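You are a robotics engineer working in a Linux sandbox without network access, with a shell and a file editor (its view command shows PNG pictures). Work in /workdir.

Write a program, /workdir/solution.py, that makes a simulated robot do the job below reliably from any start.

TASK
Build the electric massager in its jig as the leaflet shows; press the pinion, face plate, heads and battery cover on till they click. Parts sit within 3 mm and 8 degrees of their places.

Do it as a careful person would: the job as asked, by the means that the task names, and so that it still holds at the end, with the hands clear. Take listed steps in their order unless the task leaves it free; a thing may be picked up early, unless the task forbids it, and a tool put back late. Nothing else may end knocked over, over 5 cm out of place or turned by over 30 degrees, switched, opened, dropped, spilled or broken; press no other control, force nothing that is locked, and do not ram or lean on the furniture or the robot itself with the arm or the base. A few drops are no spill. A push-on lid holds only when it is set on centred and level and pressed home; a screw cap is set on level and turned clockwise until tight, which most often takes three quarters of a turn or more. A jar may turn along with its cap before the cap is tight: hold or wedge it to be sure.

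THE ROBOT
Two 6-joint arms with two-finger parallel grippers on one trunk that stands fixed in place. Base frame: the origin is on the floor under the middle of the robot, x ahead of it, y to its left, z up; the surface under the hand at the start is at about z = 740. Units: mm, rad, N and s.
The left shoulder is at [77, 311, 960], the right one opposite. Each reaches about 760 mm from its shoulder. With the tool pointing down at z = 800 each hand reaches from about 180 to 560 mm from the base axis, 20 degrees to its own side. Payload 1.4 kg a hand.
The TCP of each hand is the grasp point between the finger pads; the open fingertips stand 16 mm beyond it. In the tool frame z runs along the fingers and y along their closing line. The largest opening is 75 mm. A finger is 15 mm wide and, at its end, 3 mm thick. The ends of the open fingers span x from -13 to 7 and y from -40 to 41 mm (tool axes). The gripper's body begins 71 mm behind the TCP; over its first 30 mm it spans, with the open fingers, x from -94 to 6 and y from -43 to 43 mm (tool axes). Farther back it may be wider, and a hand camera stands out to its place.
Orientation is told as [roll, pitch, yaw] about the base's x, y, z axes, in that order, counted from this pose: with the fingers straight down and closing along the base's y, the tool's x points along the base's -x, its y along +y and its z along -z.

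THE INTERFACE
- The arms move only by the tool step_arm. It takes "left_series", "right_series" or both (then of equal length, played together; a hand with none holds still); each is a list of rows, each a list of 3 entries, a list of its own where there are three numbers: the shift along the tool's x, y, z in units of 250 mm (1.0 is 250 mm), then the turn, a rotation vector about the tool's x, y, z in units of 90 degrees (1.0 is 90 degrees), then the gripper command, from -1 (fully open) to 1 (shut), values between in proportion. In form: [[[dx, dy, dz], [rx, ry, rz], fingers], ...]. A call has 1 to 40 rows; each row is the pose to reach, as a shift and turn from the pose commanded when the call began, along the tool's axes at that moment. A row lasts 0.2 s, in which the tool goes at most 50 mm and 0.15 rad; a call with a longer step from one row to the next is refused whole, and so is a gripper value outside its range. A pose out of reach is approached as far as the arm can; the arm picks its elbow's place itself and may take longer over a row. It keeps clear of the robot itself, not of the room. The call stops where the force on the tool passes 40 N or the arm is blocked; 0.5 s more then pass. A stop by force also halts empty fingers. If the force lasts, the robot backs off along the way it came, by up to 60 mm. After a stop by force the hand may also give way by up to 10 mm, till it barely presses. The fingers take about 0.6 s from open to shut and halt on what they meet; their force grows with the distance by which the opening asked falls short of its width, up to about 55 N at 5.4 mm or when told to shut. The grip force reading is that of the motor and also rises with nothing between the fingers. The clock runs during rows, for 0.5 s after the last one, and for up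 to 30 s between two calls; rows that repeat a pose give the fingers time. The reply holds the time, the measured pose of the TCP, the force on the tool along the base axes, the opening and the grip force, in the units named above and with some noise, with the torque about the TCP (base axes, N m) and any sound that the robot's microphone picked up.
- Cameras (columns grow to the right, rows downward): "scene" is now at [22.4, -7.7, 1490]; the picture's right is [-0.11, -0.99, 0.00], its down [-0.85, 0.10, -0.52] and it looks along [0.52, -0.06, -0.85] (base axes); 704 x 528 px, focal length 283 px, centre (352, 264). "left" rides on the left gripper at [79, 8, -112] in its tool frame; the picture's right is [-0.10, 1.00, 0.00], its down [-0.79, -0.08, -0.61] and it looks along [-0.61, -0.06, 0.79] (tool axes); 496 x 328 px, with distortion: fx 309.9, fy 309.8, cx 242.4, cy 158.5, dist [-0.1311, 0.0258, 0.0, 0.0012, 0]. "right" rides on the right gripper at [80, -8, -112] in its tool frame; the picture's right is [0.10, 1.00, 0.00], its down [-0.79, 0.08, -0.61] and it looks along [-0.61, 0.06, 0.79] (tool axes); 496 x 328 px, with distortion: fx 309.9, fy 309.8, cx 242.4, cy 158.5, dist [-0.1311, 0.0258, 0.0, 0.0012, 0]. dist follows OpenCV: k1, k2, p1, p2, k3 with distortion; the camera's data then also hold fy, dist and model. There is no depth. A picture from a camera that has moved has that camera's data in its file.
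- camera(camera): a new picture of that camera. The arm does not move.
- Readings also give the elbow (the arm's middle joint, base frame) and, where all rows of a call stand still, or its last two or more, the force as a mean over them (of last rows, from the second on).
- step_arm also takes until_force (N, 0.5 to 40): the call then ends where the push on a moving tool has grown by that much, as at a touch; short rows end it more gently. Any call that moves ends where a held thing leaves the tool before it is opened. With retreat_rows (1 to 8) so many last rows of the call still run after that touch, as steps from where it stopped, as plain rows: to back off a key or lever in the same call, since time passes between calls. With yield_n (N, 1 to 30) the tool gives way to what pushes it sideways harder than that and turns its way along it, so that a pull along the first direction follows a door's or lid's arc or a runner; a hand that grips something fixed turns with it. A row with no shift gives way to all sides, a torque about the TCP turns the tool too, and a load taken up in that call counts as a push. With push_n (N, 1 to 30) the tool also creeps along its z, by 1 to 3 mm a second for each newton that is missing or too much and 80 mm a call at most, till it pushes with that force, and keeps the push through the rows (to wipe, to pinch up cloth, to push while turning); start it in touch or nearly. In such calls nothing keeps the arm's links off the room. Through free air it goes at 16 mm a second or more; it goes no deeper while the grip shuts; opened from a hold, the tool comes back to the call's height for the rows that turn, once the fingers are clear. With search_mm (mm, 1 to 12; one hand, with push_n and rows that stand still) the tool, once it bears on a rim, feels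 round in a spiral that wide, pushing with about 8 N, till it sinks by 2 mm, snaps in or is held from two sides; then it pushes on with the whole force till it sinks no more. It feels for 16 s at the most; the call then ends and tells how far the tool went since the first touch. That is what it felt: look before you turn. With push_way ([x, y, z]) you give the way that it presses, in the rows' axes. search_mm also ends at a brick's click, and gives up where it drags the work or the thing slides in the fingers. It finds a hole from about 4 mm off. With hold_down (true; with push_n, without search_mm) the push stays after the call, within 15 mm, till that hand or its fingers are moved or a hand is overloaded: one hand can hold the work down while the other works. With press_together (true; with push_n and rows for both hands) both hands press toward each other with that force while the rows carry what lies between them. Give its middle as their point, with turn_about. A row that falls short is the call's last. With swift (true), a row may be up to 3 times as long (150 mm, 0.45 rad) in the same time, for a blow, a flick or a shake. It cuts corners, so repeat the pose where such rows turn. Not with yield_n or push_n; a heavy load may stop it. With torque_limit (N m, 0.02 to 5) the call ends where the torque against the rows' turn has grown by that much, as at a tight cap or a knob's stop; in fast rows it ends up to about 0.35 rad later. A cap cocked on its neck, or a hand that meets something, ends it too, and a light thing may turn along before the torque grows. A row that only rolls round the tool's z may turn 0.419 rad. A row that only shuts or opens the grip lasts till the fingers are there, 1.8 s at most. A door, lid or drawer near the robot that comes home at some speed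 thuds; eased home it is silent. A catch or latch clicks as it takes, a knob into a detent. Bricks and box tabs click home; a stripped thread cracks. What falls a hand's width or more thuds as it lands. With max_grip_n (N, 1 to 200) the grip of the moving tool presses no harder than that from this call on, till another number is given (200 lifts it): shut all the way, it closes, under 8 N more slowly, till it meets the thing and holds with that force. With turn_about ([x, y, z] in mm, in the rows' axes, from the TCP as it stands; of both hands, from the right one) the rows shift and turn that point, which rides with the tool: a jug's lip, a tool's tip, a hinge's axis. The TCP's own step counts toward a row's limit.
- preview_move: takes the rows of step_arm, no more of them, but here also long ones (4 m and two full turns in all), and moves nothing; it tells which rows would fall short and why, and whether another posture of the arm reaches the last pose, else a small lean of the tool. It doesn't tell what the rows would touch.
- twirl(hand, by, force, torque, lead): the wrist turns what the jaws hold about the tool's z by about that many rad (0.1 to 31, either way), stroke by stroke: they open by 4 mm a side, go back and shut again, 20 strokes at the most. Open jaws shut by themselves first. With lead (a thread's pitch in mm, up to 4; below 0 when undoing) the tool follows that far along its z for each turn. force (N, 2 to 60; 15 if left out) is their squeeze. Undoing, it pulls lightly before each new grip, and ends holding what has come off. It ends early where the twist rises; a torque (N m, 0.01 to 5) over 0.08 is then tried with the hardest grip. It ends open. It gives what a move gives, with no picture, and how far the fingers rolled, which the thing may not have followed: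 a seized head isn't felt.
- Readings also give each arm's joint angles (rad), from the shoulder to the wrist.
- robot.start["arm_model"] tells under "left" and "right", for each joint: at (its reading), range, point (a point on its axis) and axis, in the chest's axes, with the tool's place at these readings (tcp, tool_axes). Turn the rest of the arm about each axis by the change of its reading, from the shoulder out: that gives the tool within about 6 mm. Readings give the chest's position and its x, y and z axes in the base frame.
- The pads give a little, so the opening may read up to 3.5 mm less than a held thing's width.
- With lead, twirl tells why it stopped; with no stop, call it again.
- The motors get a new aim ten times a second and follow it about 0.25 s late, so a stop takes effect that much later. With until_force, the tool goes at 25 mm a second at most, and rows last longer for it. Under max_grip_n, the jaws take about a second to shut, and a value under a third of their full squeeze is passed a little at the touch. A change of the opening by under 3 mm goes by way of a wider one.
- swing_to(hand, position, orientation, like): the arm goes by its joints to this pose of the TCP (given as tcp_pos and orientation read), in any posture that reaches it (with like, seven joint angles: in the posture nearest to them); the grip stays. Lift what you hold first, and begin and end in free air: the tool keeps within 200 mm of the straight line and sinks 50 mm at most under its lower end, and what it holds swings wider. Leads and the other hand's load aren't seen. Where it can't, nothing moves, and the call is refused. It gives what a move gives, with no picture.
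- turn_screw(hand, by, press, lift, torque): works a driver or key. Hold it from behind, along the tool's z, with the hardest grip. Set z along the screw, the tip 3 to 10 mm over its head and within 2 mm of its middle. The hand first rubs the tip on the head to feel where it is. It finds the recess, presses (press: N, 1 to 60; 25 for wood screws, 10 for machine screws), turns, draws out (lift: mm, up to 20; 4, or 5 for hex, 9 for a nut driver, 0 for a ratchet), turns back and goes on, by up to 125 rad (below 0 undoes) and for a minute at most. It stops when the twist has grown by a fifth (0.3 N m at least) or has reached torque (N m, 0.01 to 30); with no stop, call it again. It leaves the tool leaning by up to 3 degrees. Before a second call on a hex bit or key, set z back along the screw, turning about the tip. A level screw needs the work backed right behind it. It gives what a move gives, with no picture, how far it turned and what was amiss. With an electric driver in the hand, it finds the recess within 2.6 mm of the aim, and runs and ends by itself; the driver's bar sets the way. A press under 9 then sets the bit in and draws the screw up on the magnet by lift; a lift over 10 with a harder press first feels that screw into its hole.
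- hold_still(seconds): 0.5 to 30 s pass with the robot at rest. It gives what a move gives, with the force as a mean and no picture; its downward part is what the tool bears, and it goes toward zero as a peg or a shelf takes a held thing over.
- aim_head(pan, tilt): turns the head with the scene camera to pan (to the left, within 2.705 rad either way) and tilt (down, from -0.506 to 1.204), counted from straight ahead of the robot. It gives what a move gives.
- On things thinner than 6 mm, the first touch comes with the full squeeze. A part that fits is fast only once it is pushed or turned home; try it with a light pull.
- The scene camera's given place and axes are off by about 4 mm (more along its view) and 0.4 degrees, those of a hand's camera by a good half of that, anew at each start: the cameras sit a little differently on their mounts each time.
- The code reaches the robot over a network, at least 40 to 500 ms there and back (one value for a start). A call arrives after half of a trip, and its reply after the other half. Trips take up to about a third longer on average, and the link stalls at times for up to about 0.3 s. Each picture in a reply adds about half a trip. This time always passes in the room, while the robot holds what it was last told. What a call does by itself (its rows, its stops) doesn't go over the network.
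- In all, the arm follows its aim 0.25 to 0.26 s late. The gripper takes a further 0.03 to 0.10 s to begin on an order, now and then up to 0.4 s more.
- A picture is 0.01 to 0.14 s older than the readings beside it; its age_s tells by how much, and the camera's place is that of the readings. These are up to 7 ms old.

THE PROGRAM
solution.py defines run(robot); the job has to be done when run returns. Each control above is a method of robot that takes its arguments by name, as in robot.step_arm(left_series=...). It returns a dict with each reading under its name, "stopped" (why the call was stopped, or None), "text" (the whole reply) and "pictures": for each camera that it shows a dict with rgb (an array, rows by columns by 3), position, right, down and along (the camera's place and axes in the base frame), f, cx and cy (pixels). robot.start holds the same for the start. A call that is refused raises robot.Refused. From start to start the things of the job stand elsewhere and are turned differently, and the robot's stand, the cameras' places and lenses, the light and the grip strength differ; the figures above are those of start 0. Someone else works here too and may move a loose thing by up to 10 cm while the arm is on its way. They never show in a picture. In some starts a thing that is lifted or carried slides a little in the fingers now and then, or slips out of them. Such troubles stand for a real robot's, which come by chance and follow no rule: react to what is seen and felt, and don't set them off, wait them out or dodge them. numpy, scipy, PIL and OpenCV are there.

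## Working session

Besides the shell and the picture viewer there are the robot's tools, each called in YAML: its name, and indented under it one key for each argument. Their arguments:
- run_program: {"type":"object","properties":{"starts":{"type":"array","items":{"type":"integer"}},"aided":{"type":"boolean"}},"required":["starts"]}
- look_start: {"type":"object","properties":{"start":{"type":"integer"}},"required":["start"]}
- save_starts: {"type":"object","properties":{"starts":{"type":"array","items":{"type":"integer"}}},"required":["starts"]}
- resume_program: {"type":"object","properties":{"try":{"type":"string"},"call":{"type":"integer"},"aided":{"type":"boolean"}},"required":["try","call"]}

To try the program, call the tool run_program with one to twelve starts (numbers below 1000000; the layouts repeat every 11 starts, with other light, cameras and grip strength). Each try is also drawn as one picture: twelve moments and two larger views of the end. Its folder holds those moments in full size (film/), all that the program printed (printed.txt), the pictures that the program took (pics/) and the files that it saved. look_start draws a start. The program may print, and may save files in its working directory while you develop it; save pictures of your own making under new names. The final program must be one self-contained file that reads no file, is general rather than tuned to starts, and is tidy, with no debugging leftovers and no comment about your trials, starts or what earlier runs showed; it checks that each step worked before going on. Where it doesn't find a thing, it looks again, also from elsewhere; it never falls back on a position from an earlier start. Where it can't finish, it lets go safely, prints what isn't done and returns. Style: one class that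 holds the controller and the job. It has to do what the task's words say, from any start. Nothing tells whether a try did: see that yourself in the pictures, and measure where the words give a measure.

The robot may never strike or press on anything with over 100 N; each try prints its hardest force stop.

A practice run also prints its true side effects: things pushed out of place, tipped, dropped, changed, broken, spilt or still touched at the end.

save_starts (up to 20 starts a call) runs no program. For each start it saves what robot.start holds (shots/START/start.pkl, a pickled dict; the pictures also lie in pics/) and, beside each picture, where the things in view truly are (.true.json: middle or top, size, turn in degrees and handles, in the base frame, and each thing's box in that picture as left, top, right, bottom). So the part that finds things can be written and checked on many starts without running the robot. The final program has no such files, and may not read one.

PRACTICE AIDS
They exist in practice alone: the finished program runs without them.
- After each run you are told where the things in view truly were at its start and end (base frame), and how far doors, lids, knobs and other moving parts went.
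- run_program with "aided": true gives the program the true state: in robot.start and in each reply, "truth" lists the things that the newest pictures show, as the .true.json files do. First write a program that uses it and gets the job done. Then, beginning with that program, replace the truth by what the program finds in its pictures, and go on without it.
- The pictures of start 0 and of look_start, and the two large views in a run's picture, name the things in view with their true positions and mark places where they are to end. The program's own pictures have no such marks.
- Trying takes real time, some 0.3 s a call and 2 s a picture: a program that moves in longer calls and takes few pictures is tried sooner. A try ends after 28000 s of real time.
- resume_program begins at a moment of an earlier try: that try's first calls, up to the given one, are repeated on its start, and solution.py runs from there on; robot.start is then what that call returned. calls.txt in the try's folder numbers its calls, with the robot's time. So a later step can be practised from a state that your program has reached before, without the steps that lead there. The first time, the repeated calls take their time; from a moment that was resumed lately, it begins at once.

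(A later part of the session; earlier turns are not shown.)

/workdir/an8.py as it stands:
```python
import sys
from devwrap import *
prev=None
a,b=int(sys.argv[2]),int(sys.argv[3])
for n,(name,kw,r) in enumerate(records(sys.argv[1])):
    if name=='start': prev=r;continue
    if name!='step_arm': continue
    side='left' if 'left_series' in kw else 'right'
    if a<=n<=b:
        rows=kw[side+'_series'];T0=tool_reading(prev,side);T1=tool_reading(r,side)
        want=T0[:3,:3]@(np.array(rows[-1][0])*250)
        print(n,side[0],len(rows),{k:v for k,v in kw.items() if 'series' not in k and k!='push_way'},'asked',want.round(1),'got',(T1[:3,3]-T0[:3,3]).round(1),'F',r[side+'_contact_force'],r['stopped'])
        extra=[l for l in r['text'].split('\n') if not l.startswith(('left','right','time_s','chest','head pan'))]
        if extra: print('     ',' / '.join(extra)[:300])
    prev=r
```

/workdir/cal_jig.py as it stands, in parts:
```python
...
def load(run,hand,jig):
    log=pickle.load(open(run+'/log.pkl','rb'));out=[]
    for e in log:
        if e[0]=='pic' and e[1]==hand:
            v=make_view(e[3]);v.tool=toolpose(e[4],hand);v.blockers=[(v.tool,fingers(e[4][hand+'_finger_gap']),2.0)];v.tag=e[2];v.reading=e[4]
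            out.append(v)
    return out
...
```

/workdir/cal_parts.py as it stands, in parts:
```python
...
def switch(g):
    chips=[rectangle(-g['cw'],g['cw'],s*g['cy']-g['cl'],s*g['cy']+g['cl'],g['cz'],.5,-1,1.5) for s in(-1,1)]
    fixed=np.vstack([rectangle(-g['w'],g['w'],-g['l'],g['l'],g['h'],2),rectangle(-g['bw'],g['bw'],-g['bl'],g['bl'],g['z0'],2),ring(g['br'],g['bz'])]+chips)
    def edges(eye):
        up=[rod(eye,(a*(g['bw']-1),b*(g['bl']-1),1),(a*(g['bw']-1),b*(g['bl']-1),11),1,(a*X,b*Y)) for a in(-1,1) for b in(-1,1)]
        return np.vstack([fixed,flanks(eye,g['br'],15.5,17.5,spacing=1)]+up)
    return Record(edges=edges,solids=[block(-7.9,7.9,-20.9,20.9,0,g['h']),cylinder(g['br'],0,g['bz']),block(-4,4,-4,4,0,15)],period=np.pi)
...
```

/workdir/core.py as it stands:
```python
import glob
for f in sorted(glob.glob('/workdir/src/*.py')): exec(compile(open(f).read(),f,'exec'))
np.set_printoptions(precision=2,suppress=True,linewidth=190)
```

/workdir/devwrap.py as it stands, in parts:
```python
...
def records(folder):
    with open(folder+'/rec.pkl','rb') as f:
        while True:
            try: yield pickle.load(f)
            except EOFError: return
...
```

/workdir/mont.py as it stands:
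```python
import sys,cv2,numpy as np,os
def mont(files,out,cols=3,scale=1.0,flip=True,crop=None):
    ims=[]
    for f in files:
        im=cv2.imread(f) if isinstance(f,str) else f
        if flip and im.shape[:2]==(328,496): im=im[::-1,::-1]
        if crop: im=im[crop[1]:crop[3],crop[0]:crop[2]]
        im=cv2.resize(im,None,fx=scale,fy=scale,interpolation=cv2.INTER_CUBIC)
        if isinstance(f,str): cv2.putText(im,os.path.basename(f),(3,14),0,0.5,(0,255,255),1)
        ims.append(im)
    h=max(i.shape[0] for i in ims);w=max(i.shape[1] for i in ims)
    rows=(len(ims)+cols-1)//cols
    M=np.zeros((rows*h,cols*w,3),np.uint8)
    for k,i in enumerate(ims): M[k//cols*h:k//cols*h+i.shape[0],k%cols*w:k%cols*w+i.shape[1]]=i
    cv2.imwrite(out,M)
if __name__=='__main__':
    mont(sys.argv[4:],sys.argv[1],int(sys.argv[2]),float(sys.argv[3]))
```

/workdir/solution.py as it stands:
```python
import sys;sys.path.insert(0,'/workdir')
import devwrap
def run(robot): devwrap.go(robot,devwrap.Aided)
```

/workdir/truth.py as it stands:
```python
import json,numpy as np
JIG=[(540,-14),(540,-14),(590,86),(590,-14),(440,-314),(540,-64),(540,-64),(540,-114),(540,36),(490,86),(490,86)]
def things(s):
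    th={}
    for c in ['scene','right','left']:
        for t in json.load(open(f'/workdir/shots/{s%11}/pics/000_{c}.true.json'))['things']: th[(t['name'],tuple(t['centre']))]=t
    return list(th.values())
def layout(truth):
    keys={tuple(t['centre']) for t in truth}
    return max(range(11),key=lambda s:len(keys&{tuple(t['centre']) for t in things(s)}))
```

```bash
cd /workdir && cut -c1-170 runs/010_start7/trace.txt | grep -v ' held ' | cut -d' ' -f1- | sed 's/ None//; s/  | $//' | head -170
```

```text
 15 t32 calibrated [-0.17 -0.57 0.76 3.0 -3.0 -0.34 0.17 0.04 -0.01] [14.7 -9.1 -1.7] [-1.7 -2.5 1.0 -0.01 -0.00 0.02] [542.9 -86.8 740.0] 
 28 t65 calibrated [0.44 0.27 0.36 -1.3 2.1 -2.4 -0.15 0.04 0.16] [-3.2 2.5 4.4] [-0.87 -0.42 -1.5 0.02 -0.00 -0.01] [542.6 -85.9 740.0] 
 29 t70 PLAN motor right 24 25.0 [1.0 1.0] [15.0 0.17] 
 34 t82 grasp miss [1.5 -1.6 -0.78 0.03 -0.11 0.05] 0.53 
 35 t84 gripped 22.3 60.1 
 39 t94 align [-2.1 -2.5 39.8 -0.43 0.27 0.00] 
 42 t97 align [-1.0 -1.7 23.2 -0.50 0.31 -0.00] 
 45 t100 align [-0.23 -0.75 22.7 -0.34 0.18 0.00] 
 46 t104 lowered [-0.07 0.01 12.7 0.04 0.26 0.41] [-0.60 0.70 1.2] 22.3
 47 t106 home [0.42 0.20 1.2 0.10 0.02 0.36] [-1.1 0.20 1.4] 22.3
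 50 t107 seen at [1.1 0.73 1.2 0.11 -0.06 0.32] 
 51 t109 opened [1.2 1.4 1.9 0.18 -0.00 0.37] [0.20 1.0 -0.70] 26.0
 54 t111 rests at [0.64 0.18 0.10 -0.55 -0.47 0.24] 0.59 
 54 t111 PLAN pinion left 12 35.0 [1.0 0.97] [4.5 5.4] 
 59 t122 grasp miss [-1.5 -2.8 -3.3 -0.05 0.13 0.24] 0.77 
 61 t125 grasp miss [-0.02 0.37 -1.0 -0.04 0.35 0.12] 0.74 
 62 t127 gripped 10.8 60.1 
 66 t134 align [-8.0 3.3 13.6 0.89 1.1 -0.00] 
 69 t138 align [-0.57 -0.98 14.0 -0.13 -0.16 -0.00] 
 70 t142 lowered [0.18 -0.23 3.8 -0.07 -0.05 -0.17] [0.60 0.50 1.2] 10.8
 71 t143 home [1.0 -0.96 0.21 -0.18 -0.33 -0.11] [0.10 0.30 3.2] 10.8
 72 t145 pushed [1.3 -1.5 -1.6 -0.36 -0.48 -0.14] [-1.2 1.0 7.3] 10.8  | heard: snap
 73 t146 pushed [1.6 -1.6 -2.2 -0.36 -0.48 -0.14] [-2.5 2.1 9.5] 10.8
 74 t148 pushed [1.8 -1.8 -3.0 -0.40 -0.52 -0.14] [-2.2 1.8 11.6] 10.8
 75 t150 pushed [1.9 -2.0 -3.7 -0.40 -0.52 -0.14] [-4.2 3.3 15.3] 10.8
 78 t151 seen at [1.3 -1.2 -0.54 -0.50 -0.53 -0.11] 
 79 t153 opened [1.8 -1.4 -0.28 -0.42 -0.34 0.03] [-2.6 1.9 0.60] 15.8
 82 t155 rests at [0.88 -0.68 -0.47 -0.08 -0.41 0.15] 0.49 
 82 t155 PLAN gear right 12 25.0 [1.0 1.0] [15.0 6.0] 
 87 t169 grasp miss [-0.33 -1.5 -0.01 -0.09 0.13 -0.08] 0.61 
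 88 t170 gripped 10.5 59.8 
 90 t177 align [-1.2 3.4 37.8 0.28 -0.86 0.00] 
 92 t180 align [-1.4 -0.51 17.8 0.24 0.33 0.00] 
 94 t183 align [0.74 -0.30 19.6 0.44 0.00 -0.00] 
 95 t187 lowered [0.97 -0.39 8.4 0.10 -0.06 -0.23] [-0.30 -0.50 1.2] 10.5
 96 t189 home [0.61 -0.38 -0.74 0.19 -0.11 -0.07] [-1.2 -0.40 2.9] 10.5
 98 t190 seen at [1.4 -1.0 -0.77 -0.05 -0.27 -0.06] 
 99 t191 opened [0.91 0.20 0.04 -0.01 -0.34 0.11] [-0.30 -0.40 0.60] 15.5
102 t193 rests at [1.7 -1.1 -1.7 0.12 -0.37 -0.52] 0.76 
102 t193 PLAN gear right 12 25.0 [0.91 1.0] [15.0 6.0] 
107 t203 grasp miss [1.5 -1.2 0.98 0.00 0.22 0.05] 0.52 
108 t205 gripped 10.5 59.7 
110 t210 align [-1.1 3.1 36.0 -0.14 -0.64 -0.00] 
112 t212 align [0.75 -0.15 18.9 0.03 -0.14 0.00] 
113 t216 lowered [-0.52 -0.61 13.8 -0.04 0.04 -0.01] [1.5 1.2 5.1] 10.5
114 t219 home [1.2 -1.2 -1.9 -0.14 0.10 0.23] [3.2 1.8 6.5] 10.5
116 t219 seen at [1.5 -1.6 -1.7 -0.05 0.42 1.6] 
117 t221 opened [0.89 -0.86 -1.5 -0.16 -0.09 1.7] [1.2 1.5 0.60] 15.5
120 t223 rests at [1.6 -1.3 -2.0 -0.54 -0.56 -0.12] 0.75 
120 t223 PLAN gear left 12 40.0 [1.0 0.89] [15.0 6.0] 
125 t237 grasp miss [-0.25 -0.38 0.38 0.24 -0.01 0.03] 0.79 
126 t238 gripped 10.8 60.3 
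130 t247 align [-4.4 3.2 34.8 0.65 0.35 -0.00] 
133 t250 align [-1.5 -0.91 18.0 0.29 0.14 0.00] 
136 t254 align [-0.36 -1.6 21.0 -0.20 -0.12 0.00] 
139 t257 align [-0.82 0.37 17.4 0.08 0.08 0.00] 
140 t262 lowered [0.25 1.0 8.9 0.11 -0.02 0.13] [-3.3 2.3 1.1] 10.8
141 t264 home [1.4 -0.49 -0.23 -0.07 -0.17 0.15] [1.2 -1.2 4.9] 10.8
144 t264 seen at [1.2 -1.1 -0.18 0.06 0.24 0.37] 
145 t266 opened [2.1 0.20 0.19 -0.25 -0.14 0.17] [1.0 0.80 -1.5] 15.8
148 t268 rests at [0.31 -0.31 0.13 0.57 0.53 1.0] 0.72 
148 t268 PLAN gear left 12 35.0 [1.0 0.89] [15.0 6.0] 
153 t282 grasp miss [0.73 -1.7 1.6 -0.04 -0.11 -0.22] 0.81 
155 t285 grasp miss [0.61 -0.69 -0.41 0.23 -0.09 -0.33] 0.82 
156 t286 gripped 10.8 60.4 
158 t291 align [-2.7 0.64 38.3 -0.63 0.23 -0.00] 
160 t294 align [0.50 0.65 18.9 0.16 0.23 -0.00] 
161 t298 lowered [0.10 -0.24 9.4 0.04 -0.19 -0.04] [1.0 1.6 0.70] 10.8
162 t300 home [1.2 -0.98 -0.51 0.03 -0.34 0.03] [-0.90 0.70 3.6] 10.8
164 t301 seen at [2.0 -1.7 -0.72 0.15 -0.47 -0.13] 
165 t303 opened [2.7 -1.1 -0.24 0.05 -0.49 -0.11] [1.0 0.40 0.10] 15.8
168 t305 rests at [2.2 -1.9 -1.8 0.14 -0.08 -0.01] 0.88 
168 t305 PLAN face plate right 16 25.0 [1.0 1.0] [11.4 4.6] 
173 t319 grasp miss [0.89 -2.4 0.35 -0.13 -0.19 -0.48] 0.84 
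175 t322 grasp miss [0.86 -0.10 0.37 0.14 -0.11 0.10] 0.84 
176 t323 gripped 14.3 60.3 
180 t334 align [0.32 -1.8 31.5 0.19 -0.20 0.07] 
183 t337 align [-0.53 0.86 16.6 -0.43 0.49 -0.58] 
184 t342 lowered [1.2 1.3 13.4 0.26 -0.45 0.01] [0.70 0.20 3.4] 14.3
186 t342 align [0.82 1.6 13.2 0.47 -0.81 0.23] 
187 t346 lowered [-0.16 0.17 5.9 0.31 -0.07 0.09] [1.1 1.0 1.0] 14.3
188 t348 home [0.22 0.33 1.3 0.30 -0.23 0.04] [-0.80 0.40 3.1] 14.3
189 t349 pushed [-0.08 0.33 0.41 0.29 -0.23 0.10] [-0.70 0.00 7.1] 14.3  | heard: snap
190 t351 pushed [0.06 0.05 -0.17 0.36 -0.32 0.10] [-1.3 -0.20 10.9] 14.3
191 t353 pushed [0.12 0.28 -0.64 0.47 -0.46 0.04] [-3.1 -1.0 14.1] 14.3
192 t354 pushed [0.27 0.50 -1.2 0.54 -0.55 -0.07] [-6.6 -2.2 15.7] 14.3
195 t355 seen at [1.5 -0.02 -0.03 -0.03 0.73 0.26] 
196 t357 opened [-0.25 0.99 1.2 -0.34 -0.45 -0.32] [0.10 0.50 0.80] 20.1
199 t360 rests at [1.4 -0.03 0.02 -0.14 0.54 0.39] 0.81 
199 t360 PLAN head right 26 25.0 [1.0 1.0] [4.9 3.2] 
204 t374 grasp miss [-0.79 0.23 0.02 -0.06 0.10 -0.33] 0.56 
205 t375 gripped 24.5 59.9 
209 t384 align [0.68 -1.0 26.9 0.00 0.66 -0.00] 
212 t387 align [-1.1 -0.21 10.3 -0.16 0.15 0.00] 
213 t392 lowered [1.3 0.47 5.7 0.09 -0.30 0.11] [0.10 -0.50 2.9] 24.5
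214 t393 home [1.8 0.57 3.6 0.14 -0.47 0.10] [-1.5 -1.2 6.2] 24.5
215 t395 pushed [1.9 0.47 1.9 0.17 -0.58 0.10] [-2.6 -1.9 8.1] 24.5
216 t396 pushed [2.2 0.47 -1.1 0.21 -0.68 0.16] [-3.6 -3.1 13.1] 24.5  | heard: snap
217 t398 pushed [2.4 0.47 -1.6 0.22 -0.74 0.16] [-4.4 -2.3 16.9] 24.5
218 t400 pushed [2.5 0.77 -2.2 0.22 -0.74 0.16] [-6.7 -1.7 19.6] 24.5
221 t401 seen at [1.8 0.55 0.44 0.06 -0.50 -0.22] 
222 t403 opened [1.8 0.86 0.40 0.09 -0.54 -0.32] [0.20 0.90 1.1] 29.4
225 t405 rests at [1.9 0.15 0.54 0.17 -0.30 0.93] 0.65 
225 t405 PLAN head right 26 25.0 [1.0 1.0] [4.9 3.2] 
230 t420 grasp miss [-0.24 -0.10 -0.16 0.12 -0.20 -0.14] 0.44 
231 t422 gripped 24.8 59.3 
235 t433 align [0.10 -0.34 26.7 0.22 0.65 0.00] 
238 t436 align [-0.37 1.1 9.7 -0.18 0.05 -0.00] 
239 t440 lowered [2.1 0.63 5.9 0.11 -0.30 0.02] [-0.50 0.30 4.1] 24.8
240 t442 home [2.0 0.41 4.1 0.11 -0.41 0.02] [-1.3 -0.70 5.7] 24.8
241 t444 pushed [2.3 0.64 0.23 0.20 -0.64 0.07] [-1.5 -1.4 7.1] 24.8  | heard: snap
242 t445 pushed [2.5 0.55 -0.77 0.20 -0.64 0.18] [-3.3 -0.90 12.4] 24.8
243 t447 pushed [2.6 0.56 -1.5 0.20 -0.69 0.29] [-4.8 -0.90 15.0] 24.8
244 t449 pushed [2.8 0.68 -1.9 0.25 -0.81 0.37] [-7.0 -2.3 18.0] 24.8
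247 t450 seen at [2.2 0.36 -0.08 0.19 -0.99 1.5] 
248 t452 opened [1.6 1.5 -0.24 0.23 -0.78 1.5] [-2.0 -0.60 0.90] 29.8
251 t454 rests at [1.8 -0.01 0.48 -0.13 0.19 1.3] 0.63 
251 t454 PLAN head right 26 25.0 [1.0 1.0] [4.9 3.4] 
256 t468 grasp miss [1.0 -1.3 0.37 -0.02 -0.02 0.32] 0.55 
257 t469 gripped 24.8 60.1 
259 t473 align [1.3 0.60 28.5 -0.06 -0.01 0.00] 
261 t476 align [-0.80 0.16 10.1 -0.00 0.43 -0.00] 
262 t480 lowered [2.3 0.50 4.8 0.16 -0.48 -0.01] [1.2 0.60 3.2] 24.8
263 t482 home [2.7 0.50 2.7 0.15 -0.54 0.10] [-0.50 1.1 6.1] 24.8
264 t483 pushed [2.6 0.41 -0.22 0.20 -0.78 0.14] [-1.6 -0.40 7.1] 24.8  | heard: snap
265 t485 pushed [3.1 -0.09 -1.9 0.18 -0.83 0.26] [-2.8 -0.40 11.4] 24.8
266 t486 pushed [3.2 0.10 -2.5 0.16 -1.2 0.28] [-2.6 0.20 15.2] 24.8
267 t488 pushed [3.6 0.00 -3.0 0.13 -1.3 0.39] [-5.1 -1.2 17.3] 24.8
269 t489 seen at [1.8 -0.26 -0.19 -0.33 -1.4 0.21] 
270 t491 opened [1.7 0.88 -0.01 -0.06 -1.2 0.69] [1.2 0.20 -0.40] 29.8
273 t493 rests at [1.2 -0.05 0.65 -0.32 -1.7 1.4] 0.68 
273 t493 PLAN head right 26 25.0 [1.0 1.0] [4.9 2.9] 
278 t503 grasp miss [-0.10 -0.38 -0.36 0.06 -0.24 -0.31] 0.52 
279 t504 gripped 24.5 59.5 
283 t513 align [1.5 -0.91 26.9 0.31 0.01 0.00] 
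286 t517 align [-0.73 0.37 9.6 -0.41 0.64 -0.00] 
287 t521 lowered [2.3 -0.22 5.2 0.07 -0.39 0.11] [0.20 0.80 1.4] 24.5
288 t523 home [2.4 0.18 3.2 0.09 -0.51 0.11] [0.50 0.10 5.5] 24.5
289 t524 pushed [2.5 -0.05 0.15 0.12 -0.74 0.05] [-1.9 -1.1 7.3] 24.5  | heard: snap
290 t526 pushed [2.6 0.39 -1.4 0.22 -0.78 0.21] [-1.7 -0.30 10.8] 24.5
291 t528 pushed [3.0 0.09 -1.8 0.24 -0.89 0.21] [-2.2 -0.10 12.8] 24.5
292 t529 pushed [3.3 0.20 -2.3 0.24 -0.94 0.33] [-3.0 -1.1 16.2] 24.5
295 t530 seen at [1.9 -0.13 0.09 0.02 -0.43 0.29] 
296 t532 opened [2.1 0.27 0.41 0.05 -0.64 0.21] [-2.0 -0.50 0.10] 29.4
299 t534 rests at [1.8 -0.22 0.68 -0.42 -1.5 -0.31] 0.67 
299 t534 PLAN switch right 16 30.0 [1.0 1.0] [2.7 0.49] 
304 t546 grasp miss [-2.4 -0.63 1.2 0.16 0.15 -0.19] 0.41 
305 t548 gripped 14.6 59.8 
307 t552 align [2.2 1.8 23.6 0.09 0.82 1.7] 
309 t555 align [-1.4 -0.86 6.3 0.09 -0.47 0.08] 
310 t559 lowered [0.92 0.46 5.4 0.10 -0.37 -0.04] [0.40 -0.70 4.0] 14.6
311 t559 align [-3.6 -0.36 7.8 -0.08 -0.16 -1.3] 
313 t562 align [2.2 2.0 7.1 0.22 -0.05 0.03] 
315 t566 align [1.8 0.86 6.7 0.19 -0.11 -0.24] 
317 t569 align [1.2 -0.47 7.4 -0.23 -0.23 -0.14] 
318 t573 lowered [0.19 0.28 0.60 0.12 -0.13 -0.05] [-0.40 0.00 1.4] 14.6
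319 t574 home [0.42 0.18 0.23 0.11 -0.24 -0.05] [-0.30 -0.40 3.6] 14.6
321 t575 seen at [0.72 0.16 0.56 0.07 -0.37 -0.20] 
322 t577 opened [0.40 1.3 0.85 0.13 -0.41 -0.10] [-0.50 -0.60 -0.40] 19.8
325 t579 rests at [2.0 0.15 -0.54 -0.24 -0.11 -0.16] 0.68 
325 t579 PLAN battery right 42 25.0 [1.0 0.97] [11.4 3.5] 
330 t591 grasp miss [-1.3 -1.2 0.59 0.06 -0.08 0.04] 0.69 
331 t593 gripped 40.9 59.9 
334 t602 align [3.5 -3.4 24.8 -0.72 -0.69 -0.17] 
336 t604 align [3.6 -3.6 24.8 -0.71 -0.74 -0.36] 
338 t605 align [3.6 -3.6 24.7 -0.61 -0.78 -0.50] 
340 t606 align [3.6 -3.6 24.5 -0.56 -0.88 -0.54] 
342 t608 align [3.6 -3.6 24.4 -0.54 -0.89 -0.74] 
344 t609 align [3.7 -3.6 24.3 -0.40 -0.89 -0.75] 
346 t611 align [3.7 -3.7 24.3 -0.39 -0.91 -0.89] 
```

```bash
cd /workdir && python3 an8.py runs/010_start7 331 337 | cut -c1-420; grep ' held ' runs/010_start7/trace.txt | awk '{print $1,$4,$5,$6,$7,$8,$9,$10}' | tr '\n' ';' | cut -c1-3500
```

```text
331 r 2 {} asked [0. 0. 0.] got [ 0.2  0.4 -0.1] F [1.9, 0.8, 3.3] None
332 r 15 {} asked [ 135.  -117.3   61.5] got [ 134.6 -115.2   63.3] F [0.1, -0.1, 0.9] None
333 l 27 {} asked [ 121.4 -594.3   10.2] got [ 139.7 -570.6   14.5] F [-2.5, 4.6, -1.0] None
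335 r 9 {} asked [ -2.9   3.8 -16.1] got [-0.1  0.1 -0.1] F [-0.7, -1.6, 1.0] None
337 r 9 {} asked [ -4.5   2.3 -23.5] got [ 0.  -0.1 -0.1] F [-1.4, 0.1, 0.2] None
39 0.70 0.60 0.65 2 [0.49 0.49 -0.57;42 0.68 0.59 0.57 2 [0.40 0.44 -0.40;45 0.69 0.59 0.55 2 [0.16 0.22 -0.19;50 0.63 0.59 0.58 2 [-0.01 -0.03 0.01;66 0.72 0.74 0.60 2 [1.2 -1.1 -0.85;69 0.73 0.70 0.58 2 [0.58 -0.57 -0.37;78 0.70 0.68 0.59 2 [0.60 -0.49 -0.31;90 0.65 0.74 0.73 1 [-0.03 -0.01 0.00;92 0.63 0.74 0.75 1 [0.00 -0.02 0.00;94 0.63 0.78 0.78 1 [-0.02 -0.01 0.02;98 0.65 0.70 0.69 1 [0.03 0.11 0.03;110 0.69 0.71 0.70 1 [0.17 -0.09 -0.14;112 0.68 0.73 0.71 1 [-0.44 0.22 0.45;116 0.71 0.65 0.66 1 [-0.54 0.43 0.04;130 0.82 0.68 0.58 2 [0.90 -0.72 -0.47;133 0.79 0.76 0.65 2 [0.69 -0.42 -0.29;136 0.78 0.78 0.68 2 [0.48 -0.36 -0.26;139 0.78 0.78 0.70 2 [0.76 -0.55 -0.38;144 0.53 0.80 0.62 2 [0.83 -0.70 -0.44;158 0.81 0.72 0.73 1 [0.14 -0.11 -0.08;160 0.73 0.75 0.75 1 [-0.00 0.02 0.01;164 0.69 0.80 0.79 1 [-0.25 0.19 0.16;180 0.67 0.80 0.78 2 [-0.03 0.03 -0.08;183 0.64 0.81 0.76 2 [0.14 0.20 -0.26;186 0.64 0.83 0.81 2 [0.12 0.19 -0.21;195 0.72 0.76 0.73 2 [0.25 0.16 -0.15;209 0.61 0.52 0.58 2 [0.82 0.22 -0.64;212 0.60 0.52 0.58 2 [0.34 0.14 -0.25;221 0.57 0.47 0.56 2 [0.86 0.36 -0.58;235 0.62 0.50 0.57 2 [0.62 -0.00 -0.39;238 0.60 0.45 0.54 2 [-0.09 0.02 0.09;247 0.58 0.36 0.43 2 [0.14 0.11 0.69;259 0.70 0.55 0.54 1 [-0.13 0.01 0.12;261 0.65 0.47 0.46 1 [-0.06 0.00 0.05;269 0.63 0.40 0.38 1 [0.53 -0.06 -0.17;283 0.73 0.53 0.52 2 [0.42 0.07 -0.32;286 0.67 0.47 0.48 2 [1.4 0.26 -1.0;295 0.61 0.47 0.46 2 [0.81 0.20 -0.57;307 0.67 0.34 0.36 1 [-0.31 -0.54 0.27;309 0.58 0.44 0.44 1 [0.66 -0.36 -0.40;311 0.59 0.46 0.45 1 [1.2 0.11 -0.74;313 0.60 0.33 0.37 1 [-1.3 0.40 0.74;315 0.61 0.41 0.44 1 [-1.3 0.45 0.68;317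 0.60 0.41 0.43 1 [-0.62 0.46 0.30;321 0.61 0.39 0.40 1 [-0.33 0.46 0.15;334 0.63 0.71 0.71 1 [-0.05 0.02 -0.03;336 0.62 0.71 0.71 1 [-0.08 0.12 -0.10;338 0.61 0.71 0.71 1 [-0.03 0.07 -0.05;340 0.61 0.71 0.71 1 [-0.05 0.08 -0.07;342 0.63 0.70 0.70 1 [0.01 -0.00 0.00;344 0.62 0.70 0.70 1 [-0.04 0.06 -0.05;346 0.62 0.66 0.66 1 [-0.02 0.11 -0.08;348 0.61 0.62 0.62 1 [-0.02 -0.00 -0.01;
```

View /workdir/runs/010_start7/film.png

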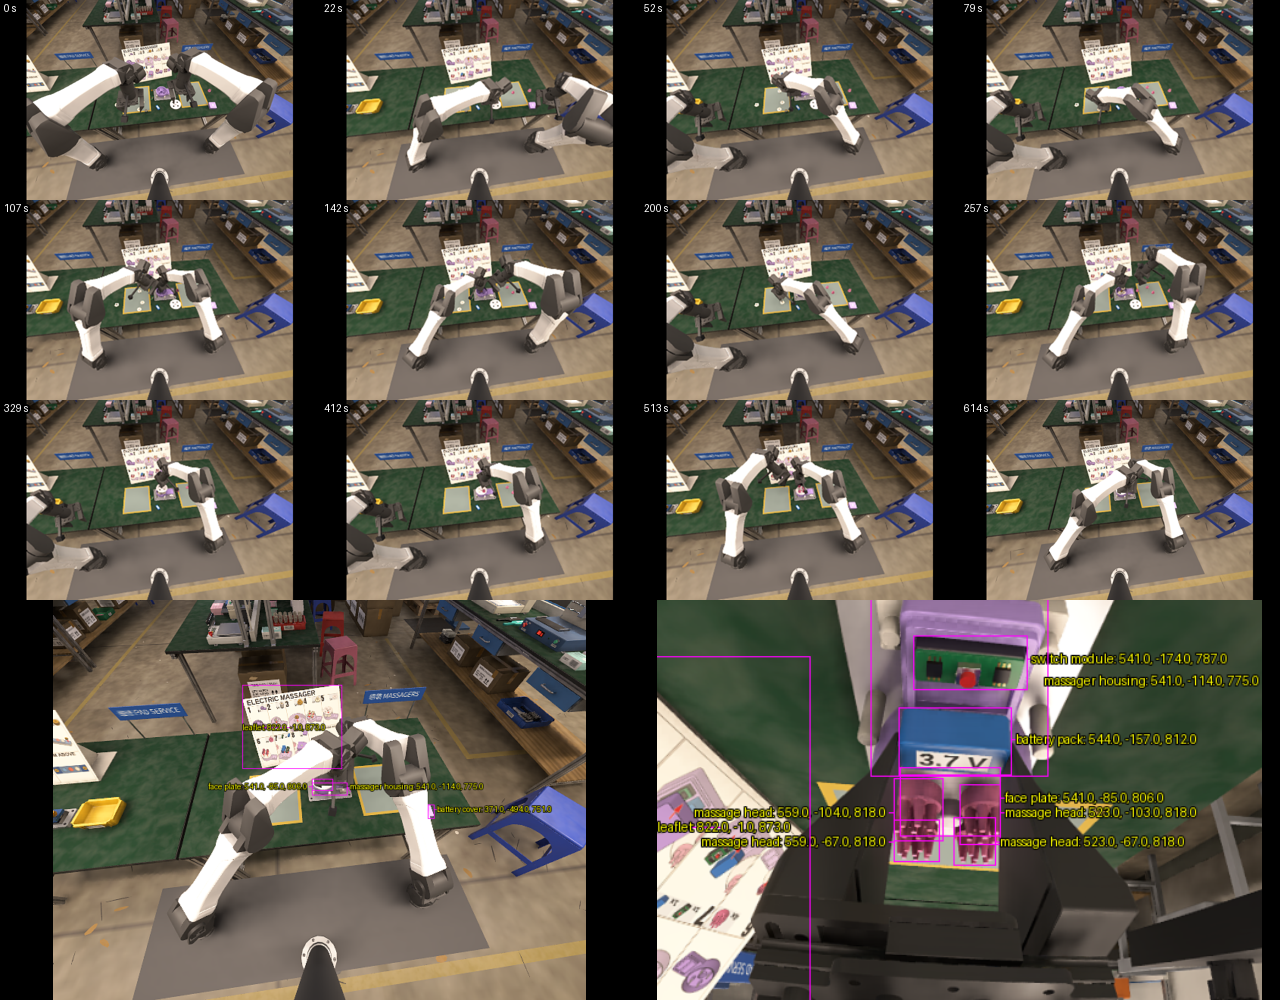

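```bash
cd /workdir && python3 - <<'E'
from devwrap import *
import re,collections
seen=collections.Counter()
for n,(name,kw,r) in enumerate(records('runs/010_start7')):
    if name!='step_arm': continue
    ex=[l for l in r['text'].split('\n') if not re.match(r'(left|right)_[a-z_ ]+:|time_s|chest|head pan|(left|right) joints allow',l)]
    if ex: print(n,ex, [k for k in r if not k.startswith(('left','right'))] if n in(72,333) else '')
    if n in (333,): print(r['text'])
E
```

```text
72 ['heard: snap'] ['stopped', 'text', 'time_s', 'chest position', 'chest axes', 'head pan, tilt', 'heard', 'truth', 'pictures']
189 ['heard: snap'] 
216 ['heard: snap'] 
241 ['heard: snap'] 
264 ['heard: snap'] 
289 ['heard: snap'] 
333 ['left hand out of reach, approached as far as the arm can: row 26 (row 26: the arm would meet the other arm; short by 14.0 mm and 0.017 rad)'] ['stopped', 'text', 'time_s', 'chest position', 'chest axes', 'head pan, tilt', 'truth', 'pictures']
time_s: 602.1
left_tcp_pos: [417.1, -110.1, 927.6]
left_orientation: [-0.072, -0.513, -0.113]
left_contact_force: [-2.5, 4.6, -1.0]
left_moment: [-0.05, 0.02, -0.03]
left_finger_gap: 74.7
left_grasp_force: 0.1
left_joint angles: [0.895, 0.881, 0.0, 0.799, 1.031, 1.869, 0.696]
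left_elbow: [200.1, 126.1, 1128.0]
left hand out of reach, approached as far as the arm can: row 26 (row 26: the arm would meet the other arm; short by 14.0 mm and 0.017 rad)
right_tcp_pos: [542.0, -160.2, 827.8]
right_orientation: [0.045, -0.459, 1.499]
right_contact_force: [0.4, -0.4, 0.3]
right_moment: [0.07, 0.02, 0.03]
right_finger_gap: 40.9
right_grasp_force: 60.8
right_joint angles: [0.213, 0.997, 0.0, 0.948, 1.108, 1.119, -1.276]
right_elbow: [296.1, -249.1, 1103.0]
left joints allow a turn about the tool's z of: [0.0, -1.222]
chest position: [0.2, -0.1, 959.9]
chest axes: [[1.0, 0.0, 0.0], [0.0, 1.0, 0.0], [0.0, 0.0, 1.0]]
head pan, tilt: [-0.124, 1.018]
335 ['right hand out of reach, approached as far as the arm can: row 2 (row 2: the arm would meet the other arm; short by 14.0 mm and 0.017 rad)'] 
337 ['right hand out of reach, approached as far as the arm can: row 2 (row 2: the arm would meet the other arm; short by 16.0 mm and 0.017 rad)'] 
339 ['right hand out of reach, approached as far as the arm can: row 2 (row 2: the arm would meet the other arm; short by 8.0 mm and 0.017 rad)'] 
341 ['right hand out of reach, approached as far as the arm can: row 2 (row 2: the arm would meet the other arm; short by 7.0 mm and 0.035 rad)'] 
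343 ['right hand out of reach, approached as far as the arm can: row 2 (row 2: the arm would meet the other arm; short by 8.0 mm and 0.035 rad)'] 
345 ['right hand out of reach, approached as far as the arm can: row 2 (row 2: the arm would meet the other arm; short by 5.0 mm and 0.017 rad)'] 
347 ['right hand out of reach, approached as far as the arm can: row 2 (row 2: the arm would meet the other arm; short by 5.0 mm and 0.017 rad)'] 
349 ['right hand out of reach, approached as far as the arm can: row 2 (row 2: the arm would meet the other arm; short by 5.0 mm and 0.017 rad)'] 
```

```bash
cd /workdir && for d in runs/007_*; do echo $d $(stat -c %y $d/solution.py | cut -c12-19) $(stat -c %y $d/printed.txt | cut -c12-19) $(ls -t $d/*.pkl | head -1 | xargs stat -c %y | cut -c12-19); done; cd runs/010_start7/ov; python3 ../../../mont.py ../../../v/a.png 4 0.9 069_0.jpg 082_0.jpg 092_0.jpg 102_0.jpg 183_0.jpg 212_0.jpg 261_0.jpg 273_0.jpg 309_0.jpg 311_0.jpg 325_0.jpg 334_0.jpg
```

```text
runs/007_start10 20:33:39 20:36:09 20:36:31
runs/007_start11 20:32:47 20:35:15 20:35:44
runs/007_start5 20:32:46 20:35:31 20:36:01
runs/007_start6 20:32:47 20:35:08 20:35:27
runs/007_start8 20:32:45 20:35:24 20:35:52
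```

View /workdir/v/a.png

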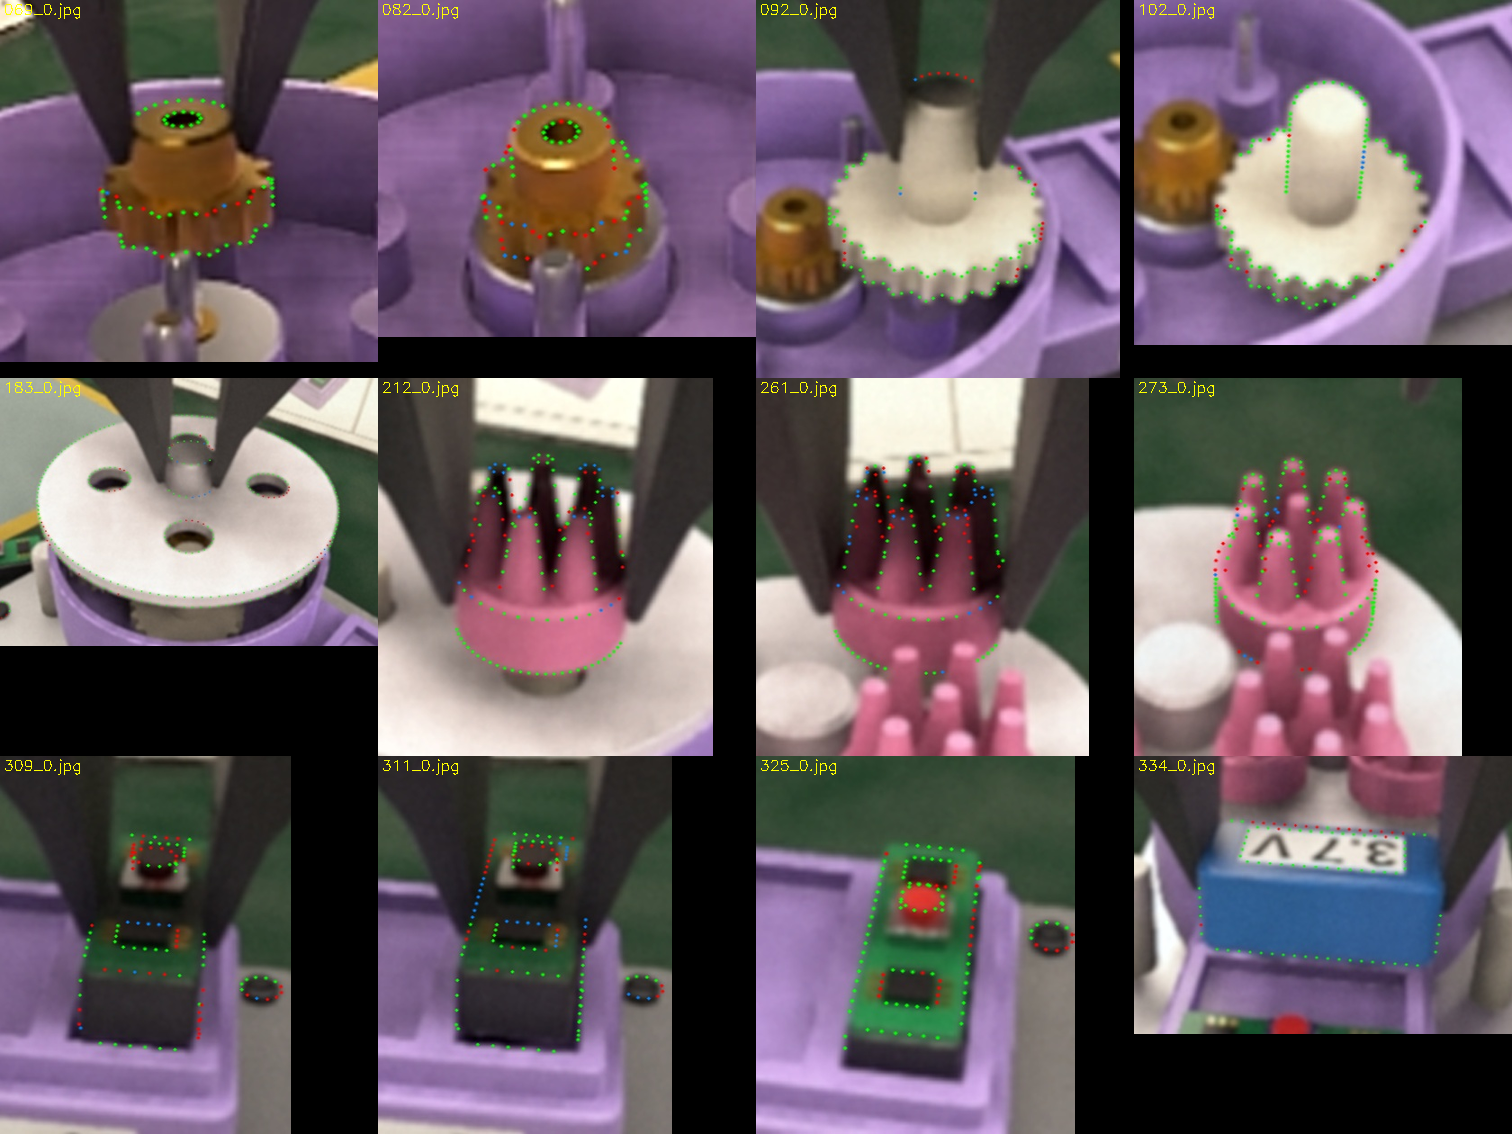

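```bash
cd /workdir
cat data.py truth.py tplan.py; python3 - <<'E'
import json,glob,numpy as np
for L in range(11):
    al={}
    for f in glob.glob(f'/workdir/shots/{L}/pics/*.true.json'):
        for x in json.load(open(f))['things']: al[(x['name'],*x['centre'][:2])]=x
    d=sorted([(round(min(np.hypot(k[1]-60,k[2]-s) for s in(300,-300))),k[0].split()[-1][:4]) for k in al if k[0]!='leaflet'])
    print(L,len(al),d[-4:],[(k[1:],v['yaw'],v['size']) for k,v in al.items() if k[0]=='leaflet'])
E
```

```text
from cal_jig import *
import glob
def allviews():
    out=[]
    for run in ['runs/005_start0']+sorted(glob.glob('runs/007_*')):
        log=pickle.load(open(run+'/log.pkl','rb'))
        for e in log:
            if e[0]=='pic' and e[1]!='scene':
                h=e[1];v=make_view(e[3]);v.tool=toolpose(e[4],h);v.gap=e[4][h+'_finger_gap'];v.blockers=[(v.tool,fingers(v.gap),2.0)];v.tag=e[2];v.reading=e[4];v.hand=h;v.run=run;v.start=log[0][1];v.truth=e[5]
                v.rgb=v.rgb.astype(np.uint8)
                out.append(v)
    return out
import json,numpy as np
JIG=[(540,-14),(540,-14),(590,86),(590,-14),(440,-314),(540,-64),(540,-64),(540,-114),(540,36),(490,86),(490,86)]
def things(s):
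    th={}
    for c in ['scene','right','left']:
        for t in json.load(open(f'/workdir/shots/{s%11}/pics/000_{c}.true.json'))['things']: th[(t['name'],tuple(t['centre']))]=t
    return list(th.values())
def layout(truth):
    keys={tuple(t['centre']) for t in truth}
    return max(range(11),key=lambda s:len(keys&{tuple(t['centre']) for t in things(s)}))
from core import *
import pickle,truth as T,time,sys
KIND={'nylon gear':GEAR,'switch module':SWITCH,'battery pack':BATTERY,'small motor':MOTOR,'brass pinion':PINION,'massage head':HEAD,'battery cover':COVER,'face plate':PLATE}
def setup(s):
    b=MassagerBuilder(Record(start=pickle.load(open(f'shots/{s}/start.pkl','rb'))))
    b.jig=pose([T.JIG[s][0],T.JIG[s][1]+28,740])
    b.things=[Record(part=KIND[t['name']],frame=upright([*t['centre'][:2],740],np.radians(t['yaw'])),seat=None) for t in T.things(s) if t['name'] in KIND]
    return b
def desc(p):
    if p is None: return 'NONE'
    g=p.goal@p.grasp
    return f"{p.arm.side[0]} w{p.hold.width} L{np.degrees(p.lean):.0f} yaw{np.degrees(np.arctan2(-g[0,1],g[1,1])):.0f} e{p.ease[0]:.2f}/{p.ease[1]:.2f} r{p.room[0]:.1f}/{p.room[1]:.1f} m{p.merit:.2f}"
if __name__=='__main__':
  for s in map(int,sys.argv[1:]):
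    b=setup(s);t0=time.time();print('==',s,T.JIG[s])
    for part in LEAFLET_ORDER:
        L=[t for t in b.things if t.part is part]
        for t,seat in zip(L,part.seats):
            b.known_room={};p=b.best_transfer(t,t.frame,b.jig@seat,True)
            alt=''
            if p is None or p.merit<1.5:
                alt=' | near: '+desc(max([b.best_transfer(t,upright([b.jig[0,3]-150,b.jig[1,3]+y,740],a),b.jig@seat,True) for y in(-200,200) for a in np.arange(0,3,.5)],key=lambda p:p.merit if p else -9))
            print(f'{part.name:14}',t.frame[:2,3].astype(int),desc(p),alt);t.frame=b.jig@seat;t.seat=seat
    print(round(time.time()-t0,1))
0 14 [(542, 'head'), (559, 'hous'), (572, 'pini'), (583, 'moto')] []
1 15 [(561, 'pack'), (629, 'plat'), (644, 'gear'), (651, 'pini')] []
2 14 [(572, 'hous'), (625, 'plat'), (649, 'pini'), (680, 'gear')] []
3 14 [(594, 'gear'), (604, 'pini'), (645, 'modu'), (717, 'plat')] []
4 15 [(550, 'gear'), (604, 'cove'), (657, 'moto'), (667, 'modu')] []
5 15 [(534, 'gear'), (535, 'gear'), (535, 'hous'), (577, 'gear')] []
6 15 [(617, 'head'), (624, 'pini'), (637, 'pack'), (666, 'gear')] []
7 15 [(530, 'head'), (534, 'modu'), (570, 'gear'), (612, 'pini')] []
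8 15 [(562, 'pack'), (626, 'gear'), (645, 'head'), (653, 'head')] []
9 15 [(509, 'cove'), (515, 'head'), (534, 'head'), (537, 'plat')] []
10 15 [(521, 'pini'), (526, 'gear'), (547, 'pack'), (639, 'gear')] []
```

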